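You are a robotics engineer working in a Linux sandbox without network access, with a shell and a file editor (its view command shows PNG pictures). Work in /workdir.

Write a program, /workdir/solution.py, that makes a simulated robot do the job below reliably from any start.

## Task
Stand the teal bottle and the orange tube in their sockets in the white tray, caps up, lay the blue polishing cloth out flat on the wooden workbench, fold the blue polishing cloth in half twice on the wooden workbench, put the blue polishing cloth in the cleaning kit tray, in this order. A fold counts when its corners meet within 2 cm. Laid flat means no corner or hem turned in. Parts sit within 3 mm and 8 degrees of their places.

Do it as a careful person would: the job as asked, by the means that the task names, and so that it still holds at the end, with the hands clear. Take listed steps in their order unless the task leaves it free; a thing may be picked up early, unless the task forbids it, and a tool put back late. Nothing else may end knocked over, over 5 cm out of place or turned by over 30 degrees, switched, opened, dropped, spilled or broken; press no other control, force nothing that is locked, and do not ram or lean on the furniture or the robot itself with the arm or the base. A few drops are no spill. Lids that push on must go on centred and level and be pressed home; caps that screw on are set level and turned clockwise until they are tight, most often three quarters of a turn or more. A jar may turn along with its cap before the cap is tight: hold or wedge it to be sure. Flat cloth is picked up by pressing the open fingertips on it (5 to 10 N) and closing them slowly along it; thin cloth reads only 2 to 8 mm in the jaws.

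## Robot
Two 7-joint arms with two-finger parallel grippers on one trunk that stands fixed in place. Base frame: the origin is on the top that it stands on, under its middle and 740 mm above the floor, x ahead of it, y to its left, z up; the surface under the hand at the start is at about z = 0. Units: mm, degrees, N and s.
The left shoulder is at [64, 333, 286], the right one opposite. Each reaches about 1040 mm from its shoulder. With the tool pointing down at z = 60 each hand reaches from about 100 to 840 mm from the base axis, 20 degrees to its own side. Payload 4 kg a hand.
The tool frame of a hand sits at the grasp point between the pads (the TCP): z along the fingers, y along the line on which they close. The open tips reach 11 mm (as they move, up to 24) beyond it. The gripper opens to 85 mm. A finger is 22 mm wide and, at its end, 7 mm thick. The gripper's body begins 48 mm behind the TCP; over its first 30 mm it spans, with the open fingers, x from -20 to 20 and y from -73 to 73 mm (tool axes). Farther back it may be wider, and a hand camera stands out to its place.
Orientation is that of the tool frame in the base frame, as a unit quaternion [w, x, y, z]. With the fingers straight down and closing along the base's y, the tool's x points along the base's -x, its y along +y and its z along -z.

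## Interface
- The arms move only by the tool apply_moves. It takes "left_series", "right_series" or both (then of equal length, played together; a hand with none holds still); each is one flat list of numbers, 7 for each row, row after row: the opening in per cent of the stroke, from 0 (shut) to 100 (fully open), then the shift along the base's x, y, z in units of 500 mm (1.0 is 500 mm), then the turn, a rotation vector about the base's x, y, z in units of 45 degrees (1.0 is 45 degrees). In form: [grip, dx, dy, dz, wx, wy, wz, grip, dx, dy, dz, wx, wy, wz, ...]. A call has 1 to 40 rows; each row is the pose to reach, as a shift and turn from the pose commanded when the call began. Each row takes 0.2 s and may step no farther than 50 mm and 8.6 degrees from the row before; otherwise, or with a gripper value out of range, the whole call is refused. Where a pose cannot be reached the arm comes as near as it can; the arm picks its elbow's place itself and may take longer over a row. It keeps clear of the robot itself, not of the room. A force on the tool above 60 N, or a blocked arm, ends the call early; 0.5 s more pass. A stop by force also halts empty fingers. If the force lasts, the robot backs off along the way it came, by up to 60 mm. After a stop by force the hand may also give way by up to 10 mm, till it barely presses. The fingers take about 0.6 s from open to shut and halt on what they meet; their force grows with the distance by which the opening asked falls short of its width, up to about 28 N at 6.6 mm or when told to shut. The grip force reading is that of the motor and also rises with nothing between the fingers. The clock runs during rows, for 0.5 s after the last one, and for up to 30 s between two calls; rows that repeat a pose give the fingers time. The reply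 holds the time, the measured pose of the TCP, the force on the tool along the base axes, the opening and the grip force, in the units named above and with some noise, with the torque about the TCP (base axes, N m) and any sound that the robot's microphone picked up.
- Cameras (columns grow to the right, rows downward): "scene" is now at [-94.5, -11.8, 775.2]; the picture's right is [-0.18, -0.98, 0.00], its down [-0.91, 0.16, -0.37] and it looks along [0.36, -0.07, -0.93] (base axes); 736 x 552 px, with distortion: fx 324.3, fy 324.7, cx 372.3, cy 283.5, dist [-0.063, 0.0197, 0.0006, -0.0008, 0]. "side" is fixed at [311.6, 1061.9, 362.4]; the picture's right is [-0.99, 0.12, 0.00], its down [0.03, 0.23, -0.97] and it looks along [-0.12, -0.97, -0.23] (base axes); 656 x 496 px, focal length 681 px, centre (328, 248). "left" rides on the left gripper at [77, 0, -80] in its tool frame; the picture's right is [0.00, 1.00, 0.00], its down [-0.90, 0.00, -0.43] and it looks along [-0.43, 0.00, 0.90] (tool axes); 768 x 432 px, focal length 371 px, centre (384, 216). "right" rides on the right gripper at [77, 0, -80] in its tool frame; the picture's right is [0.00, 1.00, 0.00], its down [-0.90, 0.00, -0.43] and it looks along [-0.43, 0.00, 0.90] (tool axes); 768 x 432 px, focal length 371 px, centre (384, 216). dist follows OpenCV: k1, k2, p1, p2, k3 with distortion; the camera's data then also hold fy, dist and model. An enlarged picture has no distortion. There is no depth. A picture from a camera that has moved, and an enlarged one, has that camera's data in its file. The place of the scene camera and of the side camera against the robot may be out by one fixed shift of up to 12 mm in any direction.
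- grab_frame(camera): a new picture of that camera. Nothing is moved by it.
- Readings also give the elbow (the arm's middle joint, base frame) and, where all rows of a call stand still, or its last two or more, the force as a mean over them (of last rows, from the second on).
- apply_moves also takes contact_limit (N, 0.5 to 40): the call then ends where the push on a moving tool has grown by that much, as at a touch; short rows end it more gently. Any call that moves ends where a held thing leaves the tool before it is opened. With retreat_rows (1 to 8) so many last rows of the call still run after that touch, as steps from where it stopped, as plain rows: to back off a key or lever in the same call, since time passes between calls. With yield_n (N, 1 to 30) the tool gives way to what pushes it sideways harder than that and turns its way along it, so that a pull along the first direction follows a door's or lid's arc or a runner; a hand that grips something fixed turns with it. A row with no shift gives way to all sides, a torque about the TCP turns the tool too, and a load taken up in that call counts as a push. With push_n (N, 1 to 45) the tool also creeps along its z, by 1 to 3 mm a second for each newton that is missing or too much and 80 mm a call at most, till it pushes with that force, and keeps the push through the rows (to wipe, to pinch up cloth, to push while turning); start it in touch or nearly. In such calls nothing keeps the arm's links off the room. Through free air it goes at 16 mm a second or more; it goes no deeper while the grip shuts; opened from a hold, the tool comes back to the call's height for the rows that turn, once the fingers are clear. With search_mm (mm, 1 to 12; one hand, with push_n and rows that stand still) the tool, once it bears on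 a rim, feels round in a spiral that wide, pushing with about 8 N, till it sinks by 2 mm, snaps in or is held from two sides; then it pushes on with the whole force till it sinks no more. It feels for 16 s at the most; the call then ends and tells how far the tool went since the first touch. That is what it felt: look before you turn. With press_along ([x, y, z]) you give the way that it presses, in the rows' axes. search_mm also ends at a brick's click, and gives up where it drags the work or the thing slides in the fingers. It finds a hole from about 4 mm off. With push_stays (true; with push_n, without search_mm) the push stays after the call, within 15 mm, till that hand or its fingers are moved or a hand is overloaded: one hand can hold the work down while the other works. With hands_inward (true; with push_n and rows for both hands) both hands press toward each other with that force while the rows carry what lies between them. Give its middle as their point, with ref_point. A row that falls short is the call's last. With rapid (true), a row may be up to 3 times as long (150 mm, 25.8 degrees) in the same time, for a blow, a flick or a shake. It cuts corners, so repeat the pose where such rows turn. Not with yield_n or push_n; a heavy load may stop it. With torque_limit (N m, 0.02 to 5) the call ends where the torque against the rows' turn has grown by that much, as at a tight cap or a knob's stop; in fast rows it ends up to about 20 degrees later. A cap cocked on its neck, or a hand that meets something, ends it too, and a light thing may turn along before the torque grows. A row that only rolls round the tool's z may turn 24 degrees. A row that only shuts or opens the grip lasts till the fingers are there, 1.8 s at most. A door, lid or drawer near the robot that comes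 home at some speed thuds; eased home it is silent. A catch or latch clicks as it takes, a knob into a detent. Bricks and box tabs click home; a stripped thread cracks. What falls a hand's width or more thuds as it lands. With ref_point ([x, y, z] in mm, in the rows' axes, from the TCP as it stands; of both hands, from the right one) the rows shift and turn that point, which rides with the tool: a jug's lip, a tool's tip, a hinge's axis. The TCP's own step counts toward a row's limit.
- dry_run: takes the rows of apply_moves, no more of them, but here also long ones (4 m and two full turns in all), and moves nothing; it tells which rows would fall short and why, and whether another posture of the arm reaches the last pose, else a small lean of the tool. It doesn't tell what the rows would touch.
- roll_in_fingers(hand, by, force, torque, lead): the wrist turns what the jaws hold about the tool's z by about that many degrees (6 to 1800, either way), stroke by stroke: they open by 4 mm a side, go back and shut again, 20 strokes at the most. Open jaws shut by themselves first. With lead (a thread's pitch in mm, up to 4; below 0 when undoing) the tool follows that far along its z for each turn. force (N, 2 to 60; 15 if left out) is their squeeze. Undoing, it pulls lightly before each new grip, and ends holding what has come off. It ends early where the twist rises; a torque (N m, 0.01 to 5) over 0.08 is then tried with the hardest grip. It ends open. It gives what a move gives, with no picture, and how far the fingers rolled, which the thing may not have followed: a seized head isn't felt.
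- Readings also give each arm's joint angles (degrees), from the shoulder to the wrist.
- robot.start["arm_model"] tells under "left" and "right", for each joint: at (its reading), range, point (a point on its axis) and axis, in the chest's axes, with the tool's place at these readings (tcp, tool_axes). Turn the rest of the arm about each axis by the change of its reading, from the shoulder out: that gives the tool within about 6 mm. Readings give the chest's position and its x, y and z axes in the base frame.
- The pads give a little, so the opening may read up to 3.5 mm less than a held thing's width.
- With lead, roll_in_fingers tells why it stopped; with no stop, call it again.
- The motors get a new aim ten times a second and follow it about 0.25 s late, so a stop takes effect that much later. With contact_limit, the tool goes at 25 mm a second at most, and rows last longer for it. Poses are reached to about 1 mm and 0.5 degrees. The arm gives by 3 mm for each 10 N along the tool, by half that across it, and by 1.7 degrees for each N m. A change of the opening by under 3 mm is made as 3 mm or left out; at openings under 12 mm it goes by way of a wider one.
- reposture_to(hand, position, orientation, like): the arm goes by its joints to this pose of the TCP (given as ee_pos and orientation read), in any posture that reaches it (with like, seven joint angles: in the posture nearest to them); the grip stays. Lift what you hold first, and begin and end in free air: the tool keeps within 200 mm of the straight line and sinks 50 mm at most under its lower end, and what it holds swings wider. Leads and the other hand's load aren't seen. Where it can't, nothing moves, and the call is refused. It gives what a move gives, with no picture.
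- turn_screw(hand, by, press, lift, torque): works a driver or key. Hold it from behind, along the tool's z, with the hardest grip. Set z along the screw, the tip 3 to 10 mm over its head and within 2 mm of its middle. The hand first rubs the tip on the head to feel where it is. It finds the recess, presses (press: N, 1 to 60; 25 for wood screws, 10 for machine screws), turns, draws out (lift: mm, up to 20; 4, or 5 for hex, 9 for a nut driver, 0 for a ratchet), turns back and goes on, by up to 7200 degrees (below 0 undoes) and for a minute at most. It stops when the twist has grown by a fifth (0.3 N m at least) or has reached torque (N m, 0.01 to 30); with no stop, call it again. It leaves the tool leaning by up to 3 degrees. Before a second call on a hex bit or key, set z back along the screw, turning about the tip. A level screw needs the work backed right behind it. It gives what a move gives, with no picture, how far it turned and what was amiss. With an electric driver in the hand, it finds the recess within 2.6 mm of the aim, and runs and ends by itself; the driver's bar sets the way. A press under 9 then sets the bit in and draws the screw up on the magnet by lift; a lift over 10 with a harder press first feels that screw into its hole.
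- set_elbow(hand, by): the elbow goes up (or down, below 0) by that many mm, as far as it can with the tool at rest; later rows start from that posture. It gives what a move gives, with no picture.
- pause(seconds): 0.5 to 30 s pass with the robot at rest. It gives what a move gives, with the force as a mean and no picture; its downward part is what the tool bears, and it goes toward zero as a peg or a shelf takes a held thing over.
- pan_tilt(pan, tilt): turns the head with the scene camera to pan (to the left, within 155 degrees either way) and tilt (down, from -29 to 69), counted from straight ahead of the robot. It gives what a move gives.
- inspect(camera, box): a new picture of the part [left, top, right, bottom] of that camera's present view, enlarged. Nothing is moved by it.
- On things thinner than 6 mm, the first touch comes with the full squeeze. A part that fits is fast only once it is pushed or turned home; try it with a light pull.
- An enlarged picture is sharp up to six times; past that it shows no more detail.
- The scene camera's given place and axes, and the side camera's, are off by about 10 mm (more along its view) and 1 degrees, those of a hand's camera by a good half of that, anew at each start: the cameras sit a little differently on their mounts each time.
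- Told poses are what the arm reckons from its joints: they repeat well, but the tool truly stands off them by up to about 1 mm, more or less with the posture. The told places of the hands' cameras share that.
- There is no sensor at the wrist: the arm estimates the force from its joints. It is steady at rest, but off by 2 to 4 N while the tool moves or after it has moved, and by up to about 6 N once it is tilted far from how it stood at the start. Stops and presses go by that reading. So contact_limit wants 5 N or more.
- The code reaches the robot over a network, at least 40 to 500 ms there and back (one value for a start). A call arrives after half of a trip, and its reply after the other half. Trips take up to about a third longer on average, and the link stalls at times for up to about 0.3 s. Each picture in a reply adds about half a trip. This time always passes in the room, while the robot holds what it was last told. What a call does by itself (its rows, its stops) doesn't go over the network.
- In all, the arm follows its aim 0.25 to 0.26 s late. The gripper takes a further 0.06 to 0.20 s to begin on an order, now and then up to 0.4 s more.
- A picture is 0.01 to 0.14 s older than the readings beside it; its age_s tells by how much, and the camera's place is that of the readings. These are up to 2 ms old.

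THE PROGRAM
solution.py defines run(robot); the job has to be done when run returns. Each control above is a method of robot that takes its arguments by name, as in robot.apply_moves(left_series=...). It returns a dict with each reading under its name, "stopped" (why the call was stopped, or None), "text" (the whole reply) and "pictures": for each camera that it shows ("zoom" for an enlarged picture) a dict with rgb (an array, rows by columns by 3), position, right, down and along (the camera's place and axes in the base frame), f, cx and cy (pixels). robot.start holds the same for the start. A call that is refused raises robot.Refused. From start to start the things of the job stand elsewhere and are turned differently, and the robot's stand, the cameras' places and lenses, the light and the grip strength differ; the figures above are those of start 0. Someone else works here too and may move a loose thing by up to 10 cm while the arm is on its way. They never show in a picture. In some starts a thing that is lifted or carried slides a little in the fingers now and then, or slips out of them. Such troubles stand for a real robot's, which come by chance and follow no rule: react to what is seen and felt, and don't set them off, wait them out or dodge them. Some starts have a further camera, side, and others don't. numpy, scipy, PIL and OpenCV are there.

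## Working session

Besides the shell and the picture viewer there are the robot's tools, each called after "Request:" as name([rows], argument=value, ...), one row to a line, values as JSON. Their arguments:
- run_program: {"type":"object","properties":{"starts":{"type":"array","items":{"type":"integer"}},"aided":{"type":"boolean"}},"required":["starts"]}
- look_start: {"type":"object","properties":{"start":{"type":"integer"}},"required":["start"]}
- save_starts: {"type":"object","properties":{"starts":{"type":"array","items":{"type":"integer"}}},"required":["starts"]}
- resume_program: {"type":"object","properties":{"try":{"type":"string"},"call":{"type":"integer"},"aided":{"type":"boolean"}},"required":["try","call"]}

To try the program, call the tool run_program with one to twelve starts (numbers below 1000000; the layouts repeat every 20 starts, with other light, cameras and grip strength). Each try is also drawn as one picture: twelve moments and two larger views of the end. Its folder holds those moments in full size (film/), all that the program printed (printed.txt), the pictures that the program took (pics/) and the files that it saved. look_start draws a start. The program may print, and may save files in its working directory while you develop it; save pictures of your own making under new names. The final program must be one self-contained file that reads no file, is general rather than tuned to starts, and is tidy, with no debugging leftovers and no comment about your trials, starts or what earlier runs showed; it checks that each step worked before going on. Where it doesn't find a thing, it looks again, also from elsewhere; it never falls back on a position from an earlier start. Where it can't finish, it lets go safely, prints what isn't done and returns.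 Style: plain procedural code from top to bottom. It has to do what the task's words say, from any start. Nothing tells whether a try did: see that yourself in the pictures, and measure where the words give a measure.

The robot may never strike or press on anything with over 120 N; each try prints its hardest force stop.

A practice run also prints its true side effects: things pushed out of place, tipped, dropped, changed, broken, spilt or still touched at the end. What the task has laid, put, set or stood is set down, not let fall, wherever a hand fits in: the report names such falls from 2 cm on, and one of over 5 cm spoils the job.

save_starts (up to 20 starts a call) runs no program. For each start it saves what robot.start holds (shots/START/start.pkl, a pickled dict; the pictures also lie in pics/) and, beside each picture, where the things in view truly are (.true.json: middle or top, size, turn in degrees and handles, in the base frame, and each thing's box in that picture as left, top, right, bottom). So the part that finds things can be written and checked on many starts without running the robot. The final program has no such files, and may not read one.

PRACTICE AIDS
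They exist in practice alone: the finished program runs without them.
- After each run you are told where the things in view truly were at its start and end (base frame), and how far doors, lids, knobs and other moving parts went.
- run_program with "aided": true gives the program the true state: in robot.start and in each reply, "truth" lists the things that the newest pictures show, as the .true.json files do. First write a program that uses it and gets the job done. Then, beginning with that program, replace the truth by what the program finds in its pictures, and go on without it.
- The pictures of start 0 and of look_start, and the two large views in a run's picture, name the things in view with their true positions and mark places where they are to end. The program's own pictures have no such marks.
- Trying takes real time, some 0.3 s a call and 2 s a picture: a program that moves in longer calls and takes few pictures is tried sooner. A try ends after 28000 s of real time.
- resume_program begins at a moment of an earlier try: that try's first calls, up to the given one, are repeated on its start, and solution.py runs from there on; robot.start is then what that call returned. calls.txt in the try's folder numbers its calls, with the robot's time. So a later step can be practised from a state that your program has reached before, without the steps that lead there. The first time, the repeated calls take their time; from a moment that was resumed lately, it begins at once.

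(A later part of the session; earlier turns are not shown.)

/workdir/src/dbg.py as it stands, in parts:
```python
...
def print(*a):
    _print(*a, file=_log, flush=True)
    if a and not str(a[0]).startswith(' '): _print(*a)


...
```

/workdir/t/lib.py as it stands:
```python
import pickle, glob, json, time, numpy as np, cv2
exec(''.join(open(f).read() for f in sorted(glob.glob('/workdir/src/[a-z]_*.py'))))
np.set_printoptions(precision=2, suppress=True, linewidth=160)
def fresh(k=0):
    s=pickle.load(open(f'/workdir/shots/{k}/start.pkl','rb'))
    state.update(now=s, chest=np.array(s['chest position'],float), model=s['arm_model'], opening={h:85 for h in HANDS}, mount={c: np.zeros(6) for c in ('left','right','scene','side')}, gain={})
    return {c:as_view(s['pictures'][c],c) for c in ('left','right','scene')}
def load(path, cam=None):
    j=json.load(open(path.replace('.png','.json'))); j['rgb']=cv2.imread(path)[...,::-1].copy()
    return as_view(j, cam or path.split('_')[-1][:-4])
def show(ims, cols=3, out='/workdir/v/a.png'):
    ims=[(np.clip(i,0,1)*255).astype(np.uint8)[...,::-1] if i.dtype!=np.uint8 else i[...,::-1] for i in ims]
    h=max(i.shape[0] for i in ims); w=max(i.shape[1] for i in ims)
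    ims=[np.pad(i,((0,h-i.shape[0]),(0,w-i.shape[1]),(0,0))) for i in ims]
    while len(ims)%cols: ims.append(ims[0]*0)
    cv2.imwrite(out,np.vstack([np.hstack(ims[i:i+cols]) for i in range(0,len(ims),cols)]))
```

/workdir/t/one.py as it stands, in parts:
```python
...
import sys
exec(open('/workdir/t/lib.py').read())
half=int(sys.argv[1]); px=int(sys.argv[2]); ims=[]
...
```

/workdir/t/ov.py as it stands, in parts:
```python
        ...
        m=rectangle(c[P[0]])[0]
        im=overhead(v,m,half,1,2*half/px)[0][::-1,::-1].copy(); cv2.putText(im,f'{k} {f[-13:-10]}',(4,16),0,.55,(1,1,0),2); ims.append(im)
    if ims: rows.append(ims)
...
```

Request:
run_program(starts=[0,1,2,4,5,6,7,8,9,10,11,12], aided=true)

```text
start 0: the program ran to its end; ended at 142 s after 55 calls; force stops 0; side effects: none; picture: runs/023_start0/film.png
truly, at the start (base frame, mm): teal mist bottle middle [478.0, -210.0, 16.0], turned -84.0 degrees; orange swab tube middle [330.0, -205.0, 9.0], turned 0.0 degrees; blue polishing cloth middle [364.0, 90.0, 16.0], its own corners [[296.0, 162.0, 13.0], [351.0, 89.0, 1.0], [385.0, -76.0, 1.0], [431.0, 176.0, 1.0]], 36% lying open; wooden workbench top [339.0, -135.0, 0.0], turned 90.0 degrees; cleaning kit tray top [340.0, -353.0, 4.0], turned 90.0 degrees; cleaning kit tray middle [340.0, -385.0, 15.0], turned -90.0 degrees
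truly, at the end (base frame, mm): teal mist bottle middle [478.0, -210.0, 16.0], turned -84.0 degrees; orange swab tube middle [330.0, -205.0, 9.0], turned 0.0 degrees; blue polishing cloth middle [323.0, -361.0, 10.0], its own corners [[255.0, -294.0, 5.0], [249.0, -294.0, 7.0], [239.0, -304.0, 18.0], [257.0, -307.0, 6.0]], 26% lying open; wooden workbench top [339.0, -135.0, 0.0], turned 90.0 degrees; cleaning kit tray top [340.0, -353.0, 4.0], turned 90.0 degrees; cleaning kit tray middle [340.0, -385.0, 15.0], turned -90.0 degrees; purple t-shirt middle [469.0, -717.0, 44.0], its own corners (two of the hem, then the upper outer ends) [[562.0, -709.0, 4.0], [458.0, -736.0, 2.0], [549.0, -589.0, 12.0], [537.0, -777.0, 1.0]], the middle of its top edge [358.0, -686.0, 4.0], 12% lying open
V (45, (72, 10, 20), ('A', 72, 33))
flat 289 182 4 280 -109 2 565 -120 1 571 156 1 sides 283 291 285 276 shear 2.0
[2.7, 2.7]
fold1 [] along 4 1 lat -4 -9 = 14 12 z 28 3 11 15
drag -31 34 30 -27
hang2 [2.7, 3.1] along 2 6 -9 0 lat 10 3 2 -14 = 46 z 14 18 3 12
fold2 [] along 9 0 -14 5 lat 9 5 -2 -11 = 27 z 1 3 10 1
drag 14 15 15 15
9.9
hang3 [4.1] along 0 0 0 0 lat 5 0 2 -6 = 38 z 1 1 1 1
laid3 [] along 6 -2 -12 8 lat 6 6 -4 -7 = 23 z 5 7 17 6
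tray [] along 5 -1 -11 7 lat 6 6 -4 -7 = 23 z 5 7 18 6

start 1: the program ran to its end; ended at 115 s after 54 calls; force stops 0; side effects: none; picture: runs/023_start1/film.png
truly, at the start (base frame, mm): teal mist bottle middle [441.0, -202.0, 16.0], turned -94.0 degrees; orange swab tube middle [330.0, -205.0, 9.0], turned 0.0 degrees; blue polishing cloth middle [364.0, 90.0, 16.0], its own corners [[296.0, 162.0, 13.0], [351.0, 89.0, 1.0], [385.0, -77.0, 1.0], [431.0, 175.0, 1.0]], 36% lying open; wooden workbench top [339.0, -135.0, 0.0], turned 90.0 degrees; cleaning kit tray top [340.0, -354.0, 4.0], turned 90.0 degrees; cleaning kit tray middle [340.0, -385.0, 15.0], turned -90.0 degrees
truly, at the end (base frame, mm): teal mist bottle middle [441.0, -202.0, 16.0], turned -94.0 degrees; orange swab tube middle [330.0, -205.0, 9.0], turned 0.0 degrees; blue polishing cloth middle [310.0, -347.0, 15.0], its own corners [[245.0, -275.0, 5.0], [267.0, -273.0, 13.0], [250.0, -277.0, 21.0], [242.0, -288.0, 6.0]], 24% lying open; wooden workbench top [339.0, -135.0, 0.0], turned 90.0 degrees; cleaning kit tray top [340.0, -353.0, 4.0], turned 90.0 degrees; cleaning kit tray middle [340.0, -385.0, 15.0], turned -90.0 degrees; purple t-shirt middle [468.0, -718.0, 44.0], its own corners (two of the hem, then the upper outer ends) [[562.0, -710.0, 4.0], [458.0, -737.0, 2.0], [549.0, -589.0, 12.0], [537.0, -777.0, 1.0]], the middle of its top edge [358.0, -686.0, 4.0], 12% lying open
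V (45, (72, 10, 20), ('B', 68, 32))
flat 296 193 3 279 -95 6 564 -118 1 572 157 1 sides 278 289 286 275 shear 2.6
[2.4, 2.4]
fold1 [] along 5 5 lat -15 -17 = 16 17 z 10 8 9 5
drag -37 33 33 -25
hang2 [2.7, 2.4] along 2 4 -6 0 lat 8 4 2 -15 = 39 z 10 12 1 7
fold2 [] along 4 3 -14 7 lat 6 13 3 -22 = 37 z 1 10 8 1
drag 26 49 43 26
2.7
hang3 [2.4] along -2 0 4 -2 lat 17 -5 -7 -5 = 56 z 1 3 7 1
laid3 [] along -6 16 -1 -9 lat 3 5 1 -10 = 30 z 5 13 21 6
tray [] along -6 16 -1 -9 lat 3 5 1 -10 = 30 z 5 13 21 6

start 2: the program ran to its end; ended at 141 s after 58 calls; force stops 0; side effects: none; picture: runs/023_start2/film.png
truly, at the start (base frame, mm): teal mist bottle middle [444.0, -187.0, 16.0], turned -95.0 degrees; orange swab tube middle [330.0, -205.0, 9.0], turned 0.0 degrees; blue polishing cloth middle [364.0, 90.0, 16.0], its own corners [[296.0, 162.0, 13.0], [351.0, 89.0, 1.0], [385.0, -76.0, 1.0], [431.0, 176.0, 1.0]], 36% lying open; wooden workbench top [339.0, -135.0, 0.0], turned 90.0 degrees; cleaning kit tray top [340.0, -353.0, 4.0], turned 90.0 degrees; cleaning kit tray middle [340.0, -385.0, 15.0], turned -90.0 degrees
truly, at the end (base frame, mm): teal mist bottle middle [444.0, -187.0, 16.0], turned -95.0 degrees; orange swab tube middle [237.0, -210.0, 9.0], turned -175.0 degrees; blue polishing cloth middle [285.0, -351.0, 23.0], its own corners [[240.0, -351.0, 12.0], [284.0, -283.0, 8.0], [178.0, -377.0, 2.0], [186.0, -339.0, 1.0]], 22% lying open; wooden workbench top [339.0, -135.0, 0.0], turned 90.0 degrees; cleaning kit tray top [340.0, -353.0, 4.0], turned 90.0 degrees; cleaning kit tray middle [340.0, -385.0, 15.0], turned -90.0 degrees; purple t-shirt middle [469.0, -717.0, 44.0], its own corners (two of the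 hem, then the upper outer ends) [[562.0, -709.0, 4.0], [458.0, -736.0, 2.0], [549.0, -589.0, 12.0], [537.0, -777.0, 1.0]], the middle of its top edge [358.0, -686.0, 4.0], 12% lying open
V (25, (72, 10, 20), ('C', 66, 10))
flat 292 188 1 278 -101 7 563 -114 1 569 157 1 sides 279 289 285 271 shear 1.7
[2.4, 2.4]
fold1 [] along 5 5 lat -12 -6 = 13 9 z 8 8 12 4
drag -32 30 30 -27
hang2 [2.4, 3.1] along 0 8 -6 -1 lat 15 -11 -5 1 = 61 z 13 21 7 12
fold2 [] along 5 2 -7 0 lat 13 -4 -9 0 = 28 z 1 10 13 1
drag 4 15 7 3
7.2
hang3 [1.7] along -12 32 -14 -6 lat -5 31 -38 12 = 89 z 2 47 1 8
laid3 [] along 17 67 -45 -38 lat -12 54 -39 -2 = 146 z 13 9 2 1
tray [] along 18 62 -44 -36 lat -14 54 -40 -2 = 142 z 12 8 2 1

start 4: the program ran to its end; ended at 142 s after 54 calls; force stops 0; side effects: none; picture: runs/023_start4/film.png
truly, at the start (base frame, mm): teal mist bottle middle [468.0, -188.0, 16.0], turned -97.0 degrees; orange swab tube middle [330.0, -205.0, 9.0], turned 0.0 degrees; blue polishing cloth middle [364.0, 90.0, 16.0], its own corners [[296.0, 162.0, 13.0], [351.0, 89.0, 1.0], [385.0, -76.0, 1.0], [431.0, 176.0, 1.0]], 36% lying open; wooden workbench top [339.0, -135.0, 0.0], turned 90.0 degrees; cleaning kit tray top [340.0, -353.0, 4.0], turned 90.0 degrees; cleaning kit tray middle [340.0, -385.0, 15.0], turned -90.0 degrees
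truly, at the end (base frame, mm): teal mist bottle middle [468.0, -188.0, 16.0], turned -97.0 degrees; orange swab tube middle [330.0, -205.0, 9.0], turned 0.0 degrees; blue polishing cloth middle [316.0, -355.0, 13.0], its own corners [[253.0, -280.0, 5.0], [260.0, -282.0, 12.0], [245.0, -295.0, 19.0], [243.0, -318.0, 5.0]], 22% lying open; wooden workbench top [339.0, -135.0, 0.0], turned 90.0 degrees; cleaning kit tray top [340.0, -353.0, 4.0], turned 90.0 degrees; cleaning kit tray middle [340.0, -385.0, 15.0], turned -90.0 degrees; purple t-shirt middle [469.0, -717.0, 44.0], its own corners (two of the hem, then the upper outer ends) [[562.0, -709.0, 4.0], [458.0, -736.0, 2.0], [549.0, -589.0, 12.0], [537.0, -777.0, 1.0]], the middle of its top edge [358.0, -686.0, 4.0], 12% lying open
V (45, (72, 10, 32), ('E', 80, 54))
flat 289 183 3 281 -107 4 565 -120 1 566 158 1 sides 278 290 284 278 shear 2.3
[2.9, 2.5]
fold1 [] along 5 1 lat -10 -10 = 12 11 z 10 7 11 5
drag -40 36 31 -21
hang2 [2.9, 3.2] along 7 9 -9 -6 lat 17 4 -3 -18 = 62 z 17 19 1 4
fold2 [] along 14 4 -12 -6 lat 17 5 -4 -18 = 41 z 1 8 11 1
drag 60 63 67 66
4.0
hang3 [3.2] along -3 8 -3 -3 lat 16 12 -3 -25 = 56 z 1 12 1 1
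laid3 [] along 3 9 -4 -7 lat 14 12 -1 -24 = 40 z 5 12 20 5
tray [] along 3 10 -5 -7 lat 14 12 -1 -24 = 40 z 5 12 19 5

start 5: the program ran to its end; ended at 132 s after 56 calls; force stops 0; side effects: none; picture: runs/023_start5/film.png
truly, at the start (base frame, mm): teal mist bottle middle [422.0, -195.0, 16.0], turned -93.0 degrees; orange swab tube middle [330.0, -205.0, 9.0], turned 0.0 degrees; blue polishing cloth middle [364.0, 90.0, 16.0], its own corners [[296.0, 162.0, 13.0], [351.0, 89.0, 1.0], [385.0, -76.0, 1.0], [431.0, 176.0, 1.0]], 36% lying open; wooden workbench top [339.0, -135.0, 0.0], turned 90.0 degrees; cleaning kit tray top [340.0, -353.0, 4.0], turned 90.0 degrees; cleaning kit tray middle [340.0, -385.0, 15.0], turned -90.0 degrees
truly, at the end (base frame, mm): teal mist bottle middle [422.0, -195.0, 16.0], turned -93.0 degrees; orange swab tube middle [325.0, -205.0, 9.0], turned 0.0 degrees; blue polishing cloth middle [311.0, -358.0, 9.0], its own corners [[239.0, -272.0, 5.0], [251.0, -285.0, 11.0], [241.0, -314.0, 22.0], [239.0, -305.0, 8.0]], 27% lying open; wooden workbench top [339.0, -135.0, 0.0], turned 90.0 degrees; cleaning kit tray top [340.0, -353.0, 4.0], turned 90.0 degrees; cleaning kit tray middle [340.0, -385.0, 15.0], turned -90.0 degrees; purple t-shirt middle [469.0, -717.0, 44.0], its own corners (two of the hem, then the upper outer ends) [[562.0, -709.0, 4.0], [458.0, -736.0, 2.0], [549.0, -589.0, 12.0], [537.0, -777.0, 1.0]], the middle of its top edge [358.0, -686.0, 4.0], 12% lying open
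V (45, (72, 10, 32), ('A', 72, 33))
flat 289 187 1 280 -101 6 562 -120 1 570 158 1 sides 282 288 283 278 shear 3.1
[2.5, 2.5]
fold1 [] along 50 9 lat -23 -8 = 55 12 z 1 8 9 8
drag -32 40 35 -29
hang2 [2.8, 2.8] along -8 17 -7 -3 lat 18 15 -12 -21 = 53 z 13 38 14 18
fold2 [] along -3 11 -5 -3 lat 16 14 -13 -17 = 34 z 1 6 13 1
drag 16 16 15 13
3.1
hang3 [2.8] along 0 0 0 2 lat -18 22 0 -2 = 71 z 1 1 1 3
laid3 [] along -4 8 -2 -4 lat 23 9 -20 -11 = 46 z 5 10 22 8
tray [] along -4 8 -2 -4 lat 22 9 -20 -11 = 45 z 5 11 22 8

start 6: the program ran to its end; ended at 114 s after 54 calls; force stops 0; side effects: none; picture: runs/023_start6/film.png
truly, at the start (base frame, mm): teal mist bottle middle [459.0, -197.0, 16.0], turned -87.0 degrees; orange swab tube middle [330.0, -205.0, 9.0], turned 0.0 degrees; blue polishing cloth middle [364.0, 90.0, 16.0], its own corners [[296.0, 162.0, 13.0], [351.0, 89.0, 1.0], [385.0, -76.0, 1.0], [431.0, 176.0, 1.0]], 36% lying open; wooden workbench top [339.0, -135.0, 0.0], turned 90.0 degrees; cleaning kit tray top [340.0, -353.0, 4.0], turned 90.0 degrees; cleaning kit tray middle [340.0, -385.0, 15.0], turned -90.0 degrees
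truly, at the end (base frame, mm): teal mist bottle middle [459.0, -197.0, 16.0], turned -87.0 degrees; orange swab tube middle [330.0, -205.0, 9.0], turned 0.0 degrees; blue polishing cloth middle [329.0, -364.0, 14.0], its own corners [[286.0, -269.0, 5.0], [280.0, -287.0, 13.0], [263.0, -303.0, 17.0], [266.0, -316.0, 5.0]], 23% lying open; wooden workbench top [339.0, -135.0, 0.0], turned 90.0 degrees; cleaning kit tray top [340.0, -353.0, 4.0], turned 90.0 degrees; cleaning kit tray middle [340.0, -385.0, 15.0], turned -90.0 degrees; purple t-shirt middle [469.0, -717.0, 44.0], its own corners (two of the hem, then the upper outer ends) [[562.0, -709.0, 4.0], [458.0, -736.0, 2.0], [549.0, -589.0, 12.0], [537.0, -777.0, 1.0]], the middle of its top edge [358.0, -686.0, 4.0], 12% lying open
V (25, (72, 10, 32), ('B', 68, 32))
flat 293 185 3 281 -103 7 568 -112 1 571 157 1 sides 279 288 287 269 shear 1.4
[2.3, 2.3]
fold1 [] along 5 6 lat -13 -5 = 14 9 z 8 9 13 4
drag -50 33 29 -25
hang2 [3.3, 2.6] along 11 2 -8 -4 lat 21 -4 -5 -13 = 49 z 29 20 10 14
fold2 [] along 28 -8 -16 -5 lat 22 0 -6 -16 = 53 z 1 8 13 1
drag 55 68 61 58
3.6
hang3 [3.6] along 12 10 -8 -14 lat 30 -4 -8 -19 = 58 z 33 32 14 7
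laid3 [] along 12 8 -11 -8 lat 26 6 -8 -22 = 52 z 5 15 18 5
tray [] along 12 6 -11 -8 lat 25 7 -9 -22 = 51 z 5 13 17 5

start 7: the program ran to its end; ended at 133 s after 57 calls; force stops 0; side effects: none; picture: runs/023_start7/film.png
truly, at the start (base frame, mm): teal mist bottle middle [467.0, -184.0, 16.0], turned -71.0 degrees; orange swab tube middle [330.0, -205.0, 9.0], turned 0.0 degrees; blue polishing cloth middle [364.0, 90.0, 16.0], its own corners [[296.0, 162.0, 13.0], [351.0, 89.0, 1.0], [385.0, -76.0, 1.0], [431.0, 176.0, 1.0]], 36% lying open; wooden workbench top [339.0, -135.0, 0.0], turned 90.0 degrees; cleaning kit tray top [340.0, -353.0, 4.0], turned 90.0 degrees; cleaning kit tray middle [340.0, -385.0, 15.0], turned -90.0 degrees
truly, at the end (base frame, mm): teal mist bottle middle [467.0, -184.0, 16.0], turned -71.0 degrees; orange swab tube middle [319.0, -205.0, 9.0], turned -1.0 degrees; blue polishing cloth middle [301.0, -334.0, 23.0], its own corners [[343.0, -298.0, 20.0], [295.0, -253.0, 7.0], [193.0, -324.0, 1.0], [196.0, -342.0, 6.0]], 27% lying open; wooden workbench top [339.0, -135.0, 0.0], turned 90.0 degrees; cleaning kit tray top [340.0, -353.0, 4.0], turned 90.0 degrees; cleaning kit tray middle [340.0, -385.0, 15.0], turned -90.0 degrees; purple t-shirt middle [469.0, -717.0, 44.0], its own corners (two of the hem, then the upper outer ends) [[562.0, -709.0, 4.0], [458.0, -736.0, 2.0], [549.0, -589.0, 12.0], [537.0, -777.0, 1.0]], the middle of its top edge [358.0, -686.0, 4.0], 12% lying open
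V (45, (72, 16, 20), ('C', 66, 10))
flat 291 188 3 281 -100 6 562 -121 1 568 157 1 sides 279 288 282 278 shear 3.3
[2.7, 2.3]
fold1 [] along 5 3 lat -13 -14 = 15 15 z 10 7 10 4
drag -30 37 37 -26
hang2 [2.7, 3.1] along 5 5 -12 1 lat 12 -2 -6 -4 = 55 z 18 18 1 14
fold2 [] along 22 -1 -18 -2 lat 20 -3 -11 -7 = 52 z 1 10 13 1
drag 12 7 4 4
4.8
hang3 [2.1] along 18 16 -22 -14 lat 3 3 7 -13 = 122 z 41 39 1 9
laid3 [] along 81 41 -63 -59 lat 0 54 -18 -38 = 146 z 13 6 1 6
tray [] along 86 38 -64 -61 lat 6 51 -20 -38 = 154 z 20 7 1 6

start 8: the program ran to its end; ended at 118 s after 55 calls; force stops 0; side effects: none; picture: runs/023_start8/film.png
truly, at the start (base frame, mm): teal mist bottle middle [463.0, -199.0, 16.0], turned -87.0 degrees; orange swab tube middle [330.0, -205.0, 9.0], turned 0.0 degrees; blue polishing cloth middle [364.0, 90.0, 16.0], its own corners [[296.0, 162.0, 13.0], [351.0, 89.0, 1.0], [385.0, -76.0, 1.0], [431.0, 176.0, 1.0]], 36% lying open; wooden workbench top [339.0, -135.0, 0.0], turned 90.0 degrees; cleaning kit tray top [340.0, -353.0, 4.0], turned 90.0 degrees; cleaning kit tray middle [340.0, -385.0, 15.0], turned -90.0 degrees
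truly, at the end (base frame, mm): teal mist bottle middle [463.0, -199.0, 16.0], turned -87.0 degrees; orange swab tube middle [330.0, -205.0, 9.0], turned 0.0 degrees; blue polishing cloth middle [316.0, -360.0, 16.0], its own corners [[253.0, -280.0, 5.0], [266.0, -304.0, 15.0], [257.0, -310.0, 22.0], [254.0, -303.0, 6.0]], 19% lying open; wooden workbench top [339.0, -135.0, 0.0], turned 90.0 degrees; cleaning kit tray top [340.0, -353.0, 4.0], turned 90.0 degrees; cleaning kit tray middle [340.0, -385.0, 15.0], turned -90.0 degrees; purple t-shirt middle [469.0, -717.0, 44.0], its own corners (two of the hem, then the upper outer ends) [[562.0, -709.0, 4.0], [458.0, -736.0, 2.0], [549.0, -589.0, 12.0], [537.0, -777.0, 1.0]], the middle of its top edge [358.0, -686.0, 4.0], 12% lying open
V (45, (72, 16, 20), ('E', 80, 54))
flat 294 190 4 283 -99 6 562 -121 1 570 154 1 sides 278 289 280 275 shear 3.8
[2.4, 2.4]
fold1 [] along 4 4 lat -14 -13 = 16 14 z 13 8 11 7
drag -33 39 36 -27
hang2 [2.8, 2.8] along 5 8 -9 -4 lat 22 -6 -15 -1 = 63 z 15 18 1 6
fold2 [] along 10 6 -10 -6 lat 24 -5 -15 -4 = 47 z 1 11 17 1
drag 74 70 75 72
19.9
hang3 [4.5] along -11 15 3 -8 lat 17 -4 -10 -4 = 35 z 1 27 15 4
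laid3 [] along -4 8 0 -4 lat 18 -4 -10 -4 = 34 z 5 15 22 6
tray [] along -4 8 0 -4 lat 19 -5 -11 -4 = 35 z 5 15 22 6

start 9: the program ran to its end; ended at 129 s after 54 calls; force stops 0; side effects: none; picture: runs/023_start9/film.png
truly, at the start (base frame, mm): teal mist bottle middle [476.0, -201.0, 16.0], turned -79.0 degrees; orange swab tube middle [330.0, -205.0, 9.0], turned 0.0 degrees; blue polishing cloth middle [364.0, 90.0, 16.0], its own corners [[296.0, 162.0, 13.0], [351.0, 89.0, 1.0], [385.0, -76.0, 1.0], [431.0, 176.0, 1.0]], 36% lying open; wooden workbench top [339.0, -135.0, 0.0], turned 90.0 degrees; cleaning kit tray top [340.0, -353.0, 4.0], turned 90.0 degrees; cleaning kit tray middle [340.0, -385.0, 15.0], turned -90.0 degrees
truly, at the end (base frame, mm): teal mist bottle middle [476.0, -201.0, 16.0], turned -79.0 degrees; orange swab tube middle [330.0, -205.0, 9.0], turned 0.0 degrees; blue polishing cloth middle [322.0, -368.0, 14.0], its own corners [[239.0, -317.0, 23.0], [262.0, -342.0, 13.0], [256.0, -331.0, 24.0], [237.0, -344.0, 32.0]], 24% lying open; wooden workbench top [339.0, -135.0, 0.0], turned 90.0 degrees; cleaning kit tray top [340.0, -353.0, 4.0], turned 90.0 degrees; cleaning kit tray middle [340.0, -385.0, 15.0], turned -90.0 degrees; purple t-shirt middle [469.0, -717.0, 44.0], its own corners (two of the hem, then the upper outer ends) [[562.0, -709.0, 4.0], [458.0, -736.0, 2.0], [549.0, -589.0, 12.0], [537.0, -777.0, 1.0]], the middle of its top edge [358.0, -686.0, 4.0], 12% lying open
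V (25, (72, 16, 20), ('A', 72, 33))
flat 292 189 4 277 -101 7 562 -114 1 569 157 1 sides 279 290 285 271 shear 1.6
[2.9, 2.6]
fold1 [] along 5 4 lat -12 -5 = 14 7 z 10 9 12 5
drag -30 36 34 -27
hang2 [2.9, 3.2] along 5 8 -7 -6 lat 22 -2 -16 -4 = 59 z 17 20 5 6
fold2 [] along 4 1 -9 4 lat 18 4 -14 -9 = 42 z 1 14 24 1
drag 21 29 24 -1
3.2
hang3 [2.9] along -5 17 -6 -6 lat 12 -3 5 -13 = 67 z 2 24 1 1
laid3 [] along -10 14 8 -11 lat 16 -8 3 -10 = 35 z 23 13 25 32
tray [] along -10 14 8 -12 lat 16 -8 2 -10 = 35 z 23 13 24 32

start 10: the program ran to its end; ended at 125 s after 54 calls; force stops 0; side effects: none; picture: runs/023_start10/film.png
truly, at the start (base frame, mm): teal mist bottle middle [461.0, -196.0, 16.0], turned -100.0 degrees; orange swab tube middle [330.0, -205.0, 9.0], turned 0.0 degrees; blue polishing cloth middle [364.0, 90.0, 16.0], its own corners [[296.0, 162.0, 13.0], [351.0, 89.0, 1.0], [385.0, -76.0, 1.0], [431.0, 176.0, 1.0]], 36% lying open; wooden workbench top [339.0, -135.0, 0.0], turned 90.0 degrees; cleaning kit tray top [340.0, -353.0, 4.0], turned 90.0 degrees; cleaning kit tray middle [340.0, -385.0, 15.0], turned -90.0 degrees
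truly, at the end (base frame, mm): teal mist bottle middle [461.0, -196.0, 16.0], turned -100.0 degrees; orange swab tube middle [330.0, -205.0, 9.0], turned 0.0 degrees; blue polishing cloth middle [305.0, -356.0, 11.0], its own corners [[239.0, -288.0, 29.0], [250.0, -301.0, 14.0], [249.0, -306.0, 35.0], [239.0, -301.0, 28.0]], 23% lying open; wooden workbench top [339.0, -135.0, 0.0], turned 90.0 degrees; cleaning kit tray top [340.0, -353.0, 4.0], turned 90.0 degrees; cleaning kit tray middle [340.0, -385.0, 15.0], turned -90.0 degrees; purple t-shirt middle [469.0, -717.0, 44.0], its own corners (two of the hem, then the upper outer ends) [[562.0, -709.0, 4.0], [458.0, -736.0, 2.0], [549.0, -589.0, 12.0], [537.0, -777.0, 1.0]], the middle of its top edge [358.0, -686.0, 4.0], 12% lying open
V (45, (72, 16, 32), ('B', 68, 32))
flat 292 189 3 282 -102 5 563 -120 1 569 157 1 sides 279 291 282 277 shear 3.2
[2.4, 2.4]
fold1 [] along 3 1 lat -15 -11 = 16 11 z 8 7 10 4
drag -31 36 34 -23
hang2 [2.8, 3.2] along -1 9 -8 0 lat 11 -7 -6 1 = 32 z 11 21 4 12
fold2 [] along 6 3 -10 1 lat 12 -6 -8 2 = 29 z 1 10 14 1
drag 21 41 30 23
3.2
hang3 [2.8] along -4 13 -4 -4 lat 1 3 -8 4 = 66 z 1 18 1 1
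laid3 [] along -6 6 6 -6 lat 11 -2 -7 -2 = 23 z 29 14 35 29
tray [] along -5 6 5 -5 lat 11 -2 -7 -2 = 23 z 29 14 35 28

start 11: the program ran to its end; ended at 127 s after 48 calls; force stops 0; side effects: none; picture: runs/023_start11/film.png
truly, at the start (base frame, mm): teal mist bottle middle [469.0, -191.0, 16.0], turned -111.0 degrees; orange swab tube middle [330.0, -205.0, 9.0], turned 0.0 degrees; blue polishing cloth middle [364.0, 90.0, 16.0], its own corners [[296.0, 162.0, 13.0], [351.0, 89.0, 1.0], [385.0, -76.0, 1.0], [431.0, 176.0, 1.0]], 36% lying open; wooden workbench top [339.0, -135.0, 0.0], turned 90.0 degrees; cleaning kit tray top [340.0, -353.0, 4.0], turned 90.0 degrees; cleaning kit tray middle [340.0, -385.0, 15.0], turned -90.0 degrees
truly, at the end (base frame, mm): teal mist bottle middle [469.0, -191.0, 16.0], turned -111.0 degrees; orange swab tube middle [330.0, -205.0, 9.0], turned 0.0 degrees; blue polishing cloth middle [408.0, 63.0, 6.0], its own corners [[313.0, 16.0, 1.0], [341.0, 11.0, 10.0], [361.0, -17.0, 15.0], [346.0, -11.0, 1.0]], 25% lying open; wooden workbench top [339.0, -135.0, 0.0], turned 90.0 degrees; cleaning kit tray top [340.0, -353.0, 4.0], turned 90.0 degrees
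V (45, (72, 16, 32), ('C', 66, 10))
flat 293 187 3 282 -102 6 564 -121 1 570 157 1 sides 279 289 283 278 shear 2.8
[2.8, 2.8]
fold1 [] along 5 5 lat -13 -13 = 14 14 z 9 7 10 5
drag -32 38 36 -27
hang2 [3.2, 2.8] along 8 10 -10 -6 lat 23 -8 -15 0 = 55 z 19 21 1 5
fold2 [] along 14 4 -13 -5 lat 26 -4 -19 -3 = 54 z 1 10 15 1
drag 9 13 4 3
TROUBLE slip

start 12: the program ran to its end; ended at 139 s after 55 calls; force stops 0; side effects: none; picture: runs/023_start12/film.png
truly, at the start (base frame, mm): teal mist bottle middle [436.0, -203.0, 16.0], turned -101.0 degrees; orange swab tube middle [330.0, -205.0, 9.0], turned 0.0 degrees; blue polishing cloth middle [364.0, 90.0, 16.0], its own corners [[296.0, 162.0, 13.0], [351.0, 89.0, 1.0], [385.0, -76.0, 1.0], [431.0, 176.0, 1.0]], 36% lying open; wooden workbench top [339.0, -135.0, 0.0], turned 90.0 degrees; cleaning kit tray top [340.0, -353.0, 4.0], turned 90.0 degrees
truly, at the end (base frame, mm): teal mist bottle middle [436.0, -203.0, 16.0], turned -101.0 degrees; orange swab tube middle [330.0, -205.0, 9.0], turned 0.0 degrees; blue polishing cloth middle [317.0, -363.0, 16.0], its own corners [[264.0, -295.0, 5.0], [251.0, -295.0, 11.0], [244.0, -312.0, 16.0], [243.0, -333.0, 5.0]], 21% lying open; wooden workbench top [339.0, -135.0, 0.0], turned 90.0 degrees; cleaning kit tray top [340.0, -353.0, 4.0], turned 90.0 degrees; cleaning kit tray middle [340.0, -385.0, 15.0], turned -90.0 degrees; purple t-shirt middle [469.0, -717.0, 44.0], its own corners (two of the hem, then the upper outer ends) [[562.0, -709.0, 4.0], [458.0, -736.0, 2.0], [549.0, -589.0, 12.0], [537.0, -777.0, 1.0]], the middle of its top edge [358.0, -686.0, 4.0], 12% lying open
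V (25, (72, 16, 32), ('E', 80, 54))
flat 290 184 1 281 -106 6 565 -112 1 567 157 1 sides 278 290 284 269 shear 1.6
[2.9, 2.4]
fold1 [] along 9 8 lat -13 -7 = 16 11 z 6 8 11 2
drag -32 35 34 -21
hang2 [3.3, 2.9] along 1 9 -3 -7 lat 20 0 -11 -9 = 68 z 13 21 9 5
fold2 [] along 10 1 -7 -4 lat 16 11 -5 -22 = 40 z 1 7 10 1
drag 69 60 63 63
4.8
hang3 [3.5] along 6 2 -4 -6 lat 15 13 -1 -27 = 49 z 13 9 3 1
laid3 [] along 16 0 -8 -6 lat 14 14 -3 -24 = 44 z 5 11 15 5
tray [] along 14 0 -6 -8 lat 14 14 -3 -24 = 43 z 5 11 16 5
```

```bash
cd /workdir
python3 - <<'E'
exec(open('/workdir/t/lib.py').read())
ims=[]
for k in (0,1,4,6,8,11):
    F=sorted(glob.glob(f'/workdir/runs/023_start{k}/pics/*_right.png'))
    print(k,[f[-13:-10] for f in F])
    for f in (F[3],F[5],F[6] if len(F)>6 else F[5]):
        im=cv2.imread(f)[120:432,184:584,::-1].copy(); cv2.putText(im,f'{k} {f[-13:-10]}',(4,20),0,.7,(255,255,0),2); ims.append(im)
show(ims,3)
E
```

```text
0 ['000', '022', '037', '046', '056', '061', '066', '072']
1 ['000', '020', '033', '042', '052', '057', '062', '068']
4 ['000', '022', '035', '045', '056', '061', '065', '071']
6 ['000', '020', '034', '043', '054', '059', '063', '069']
8 ['000', '020', '035', '044', '054', '059', '064', '070']
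11 ['000', '020', '035', '044', '055', '061']
```

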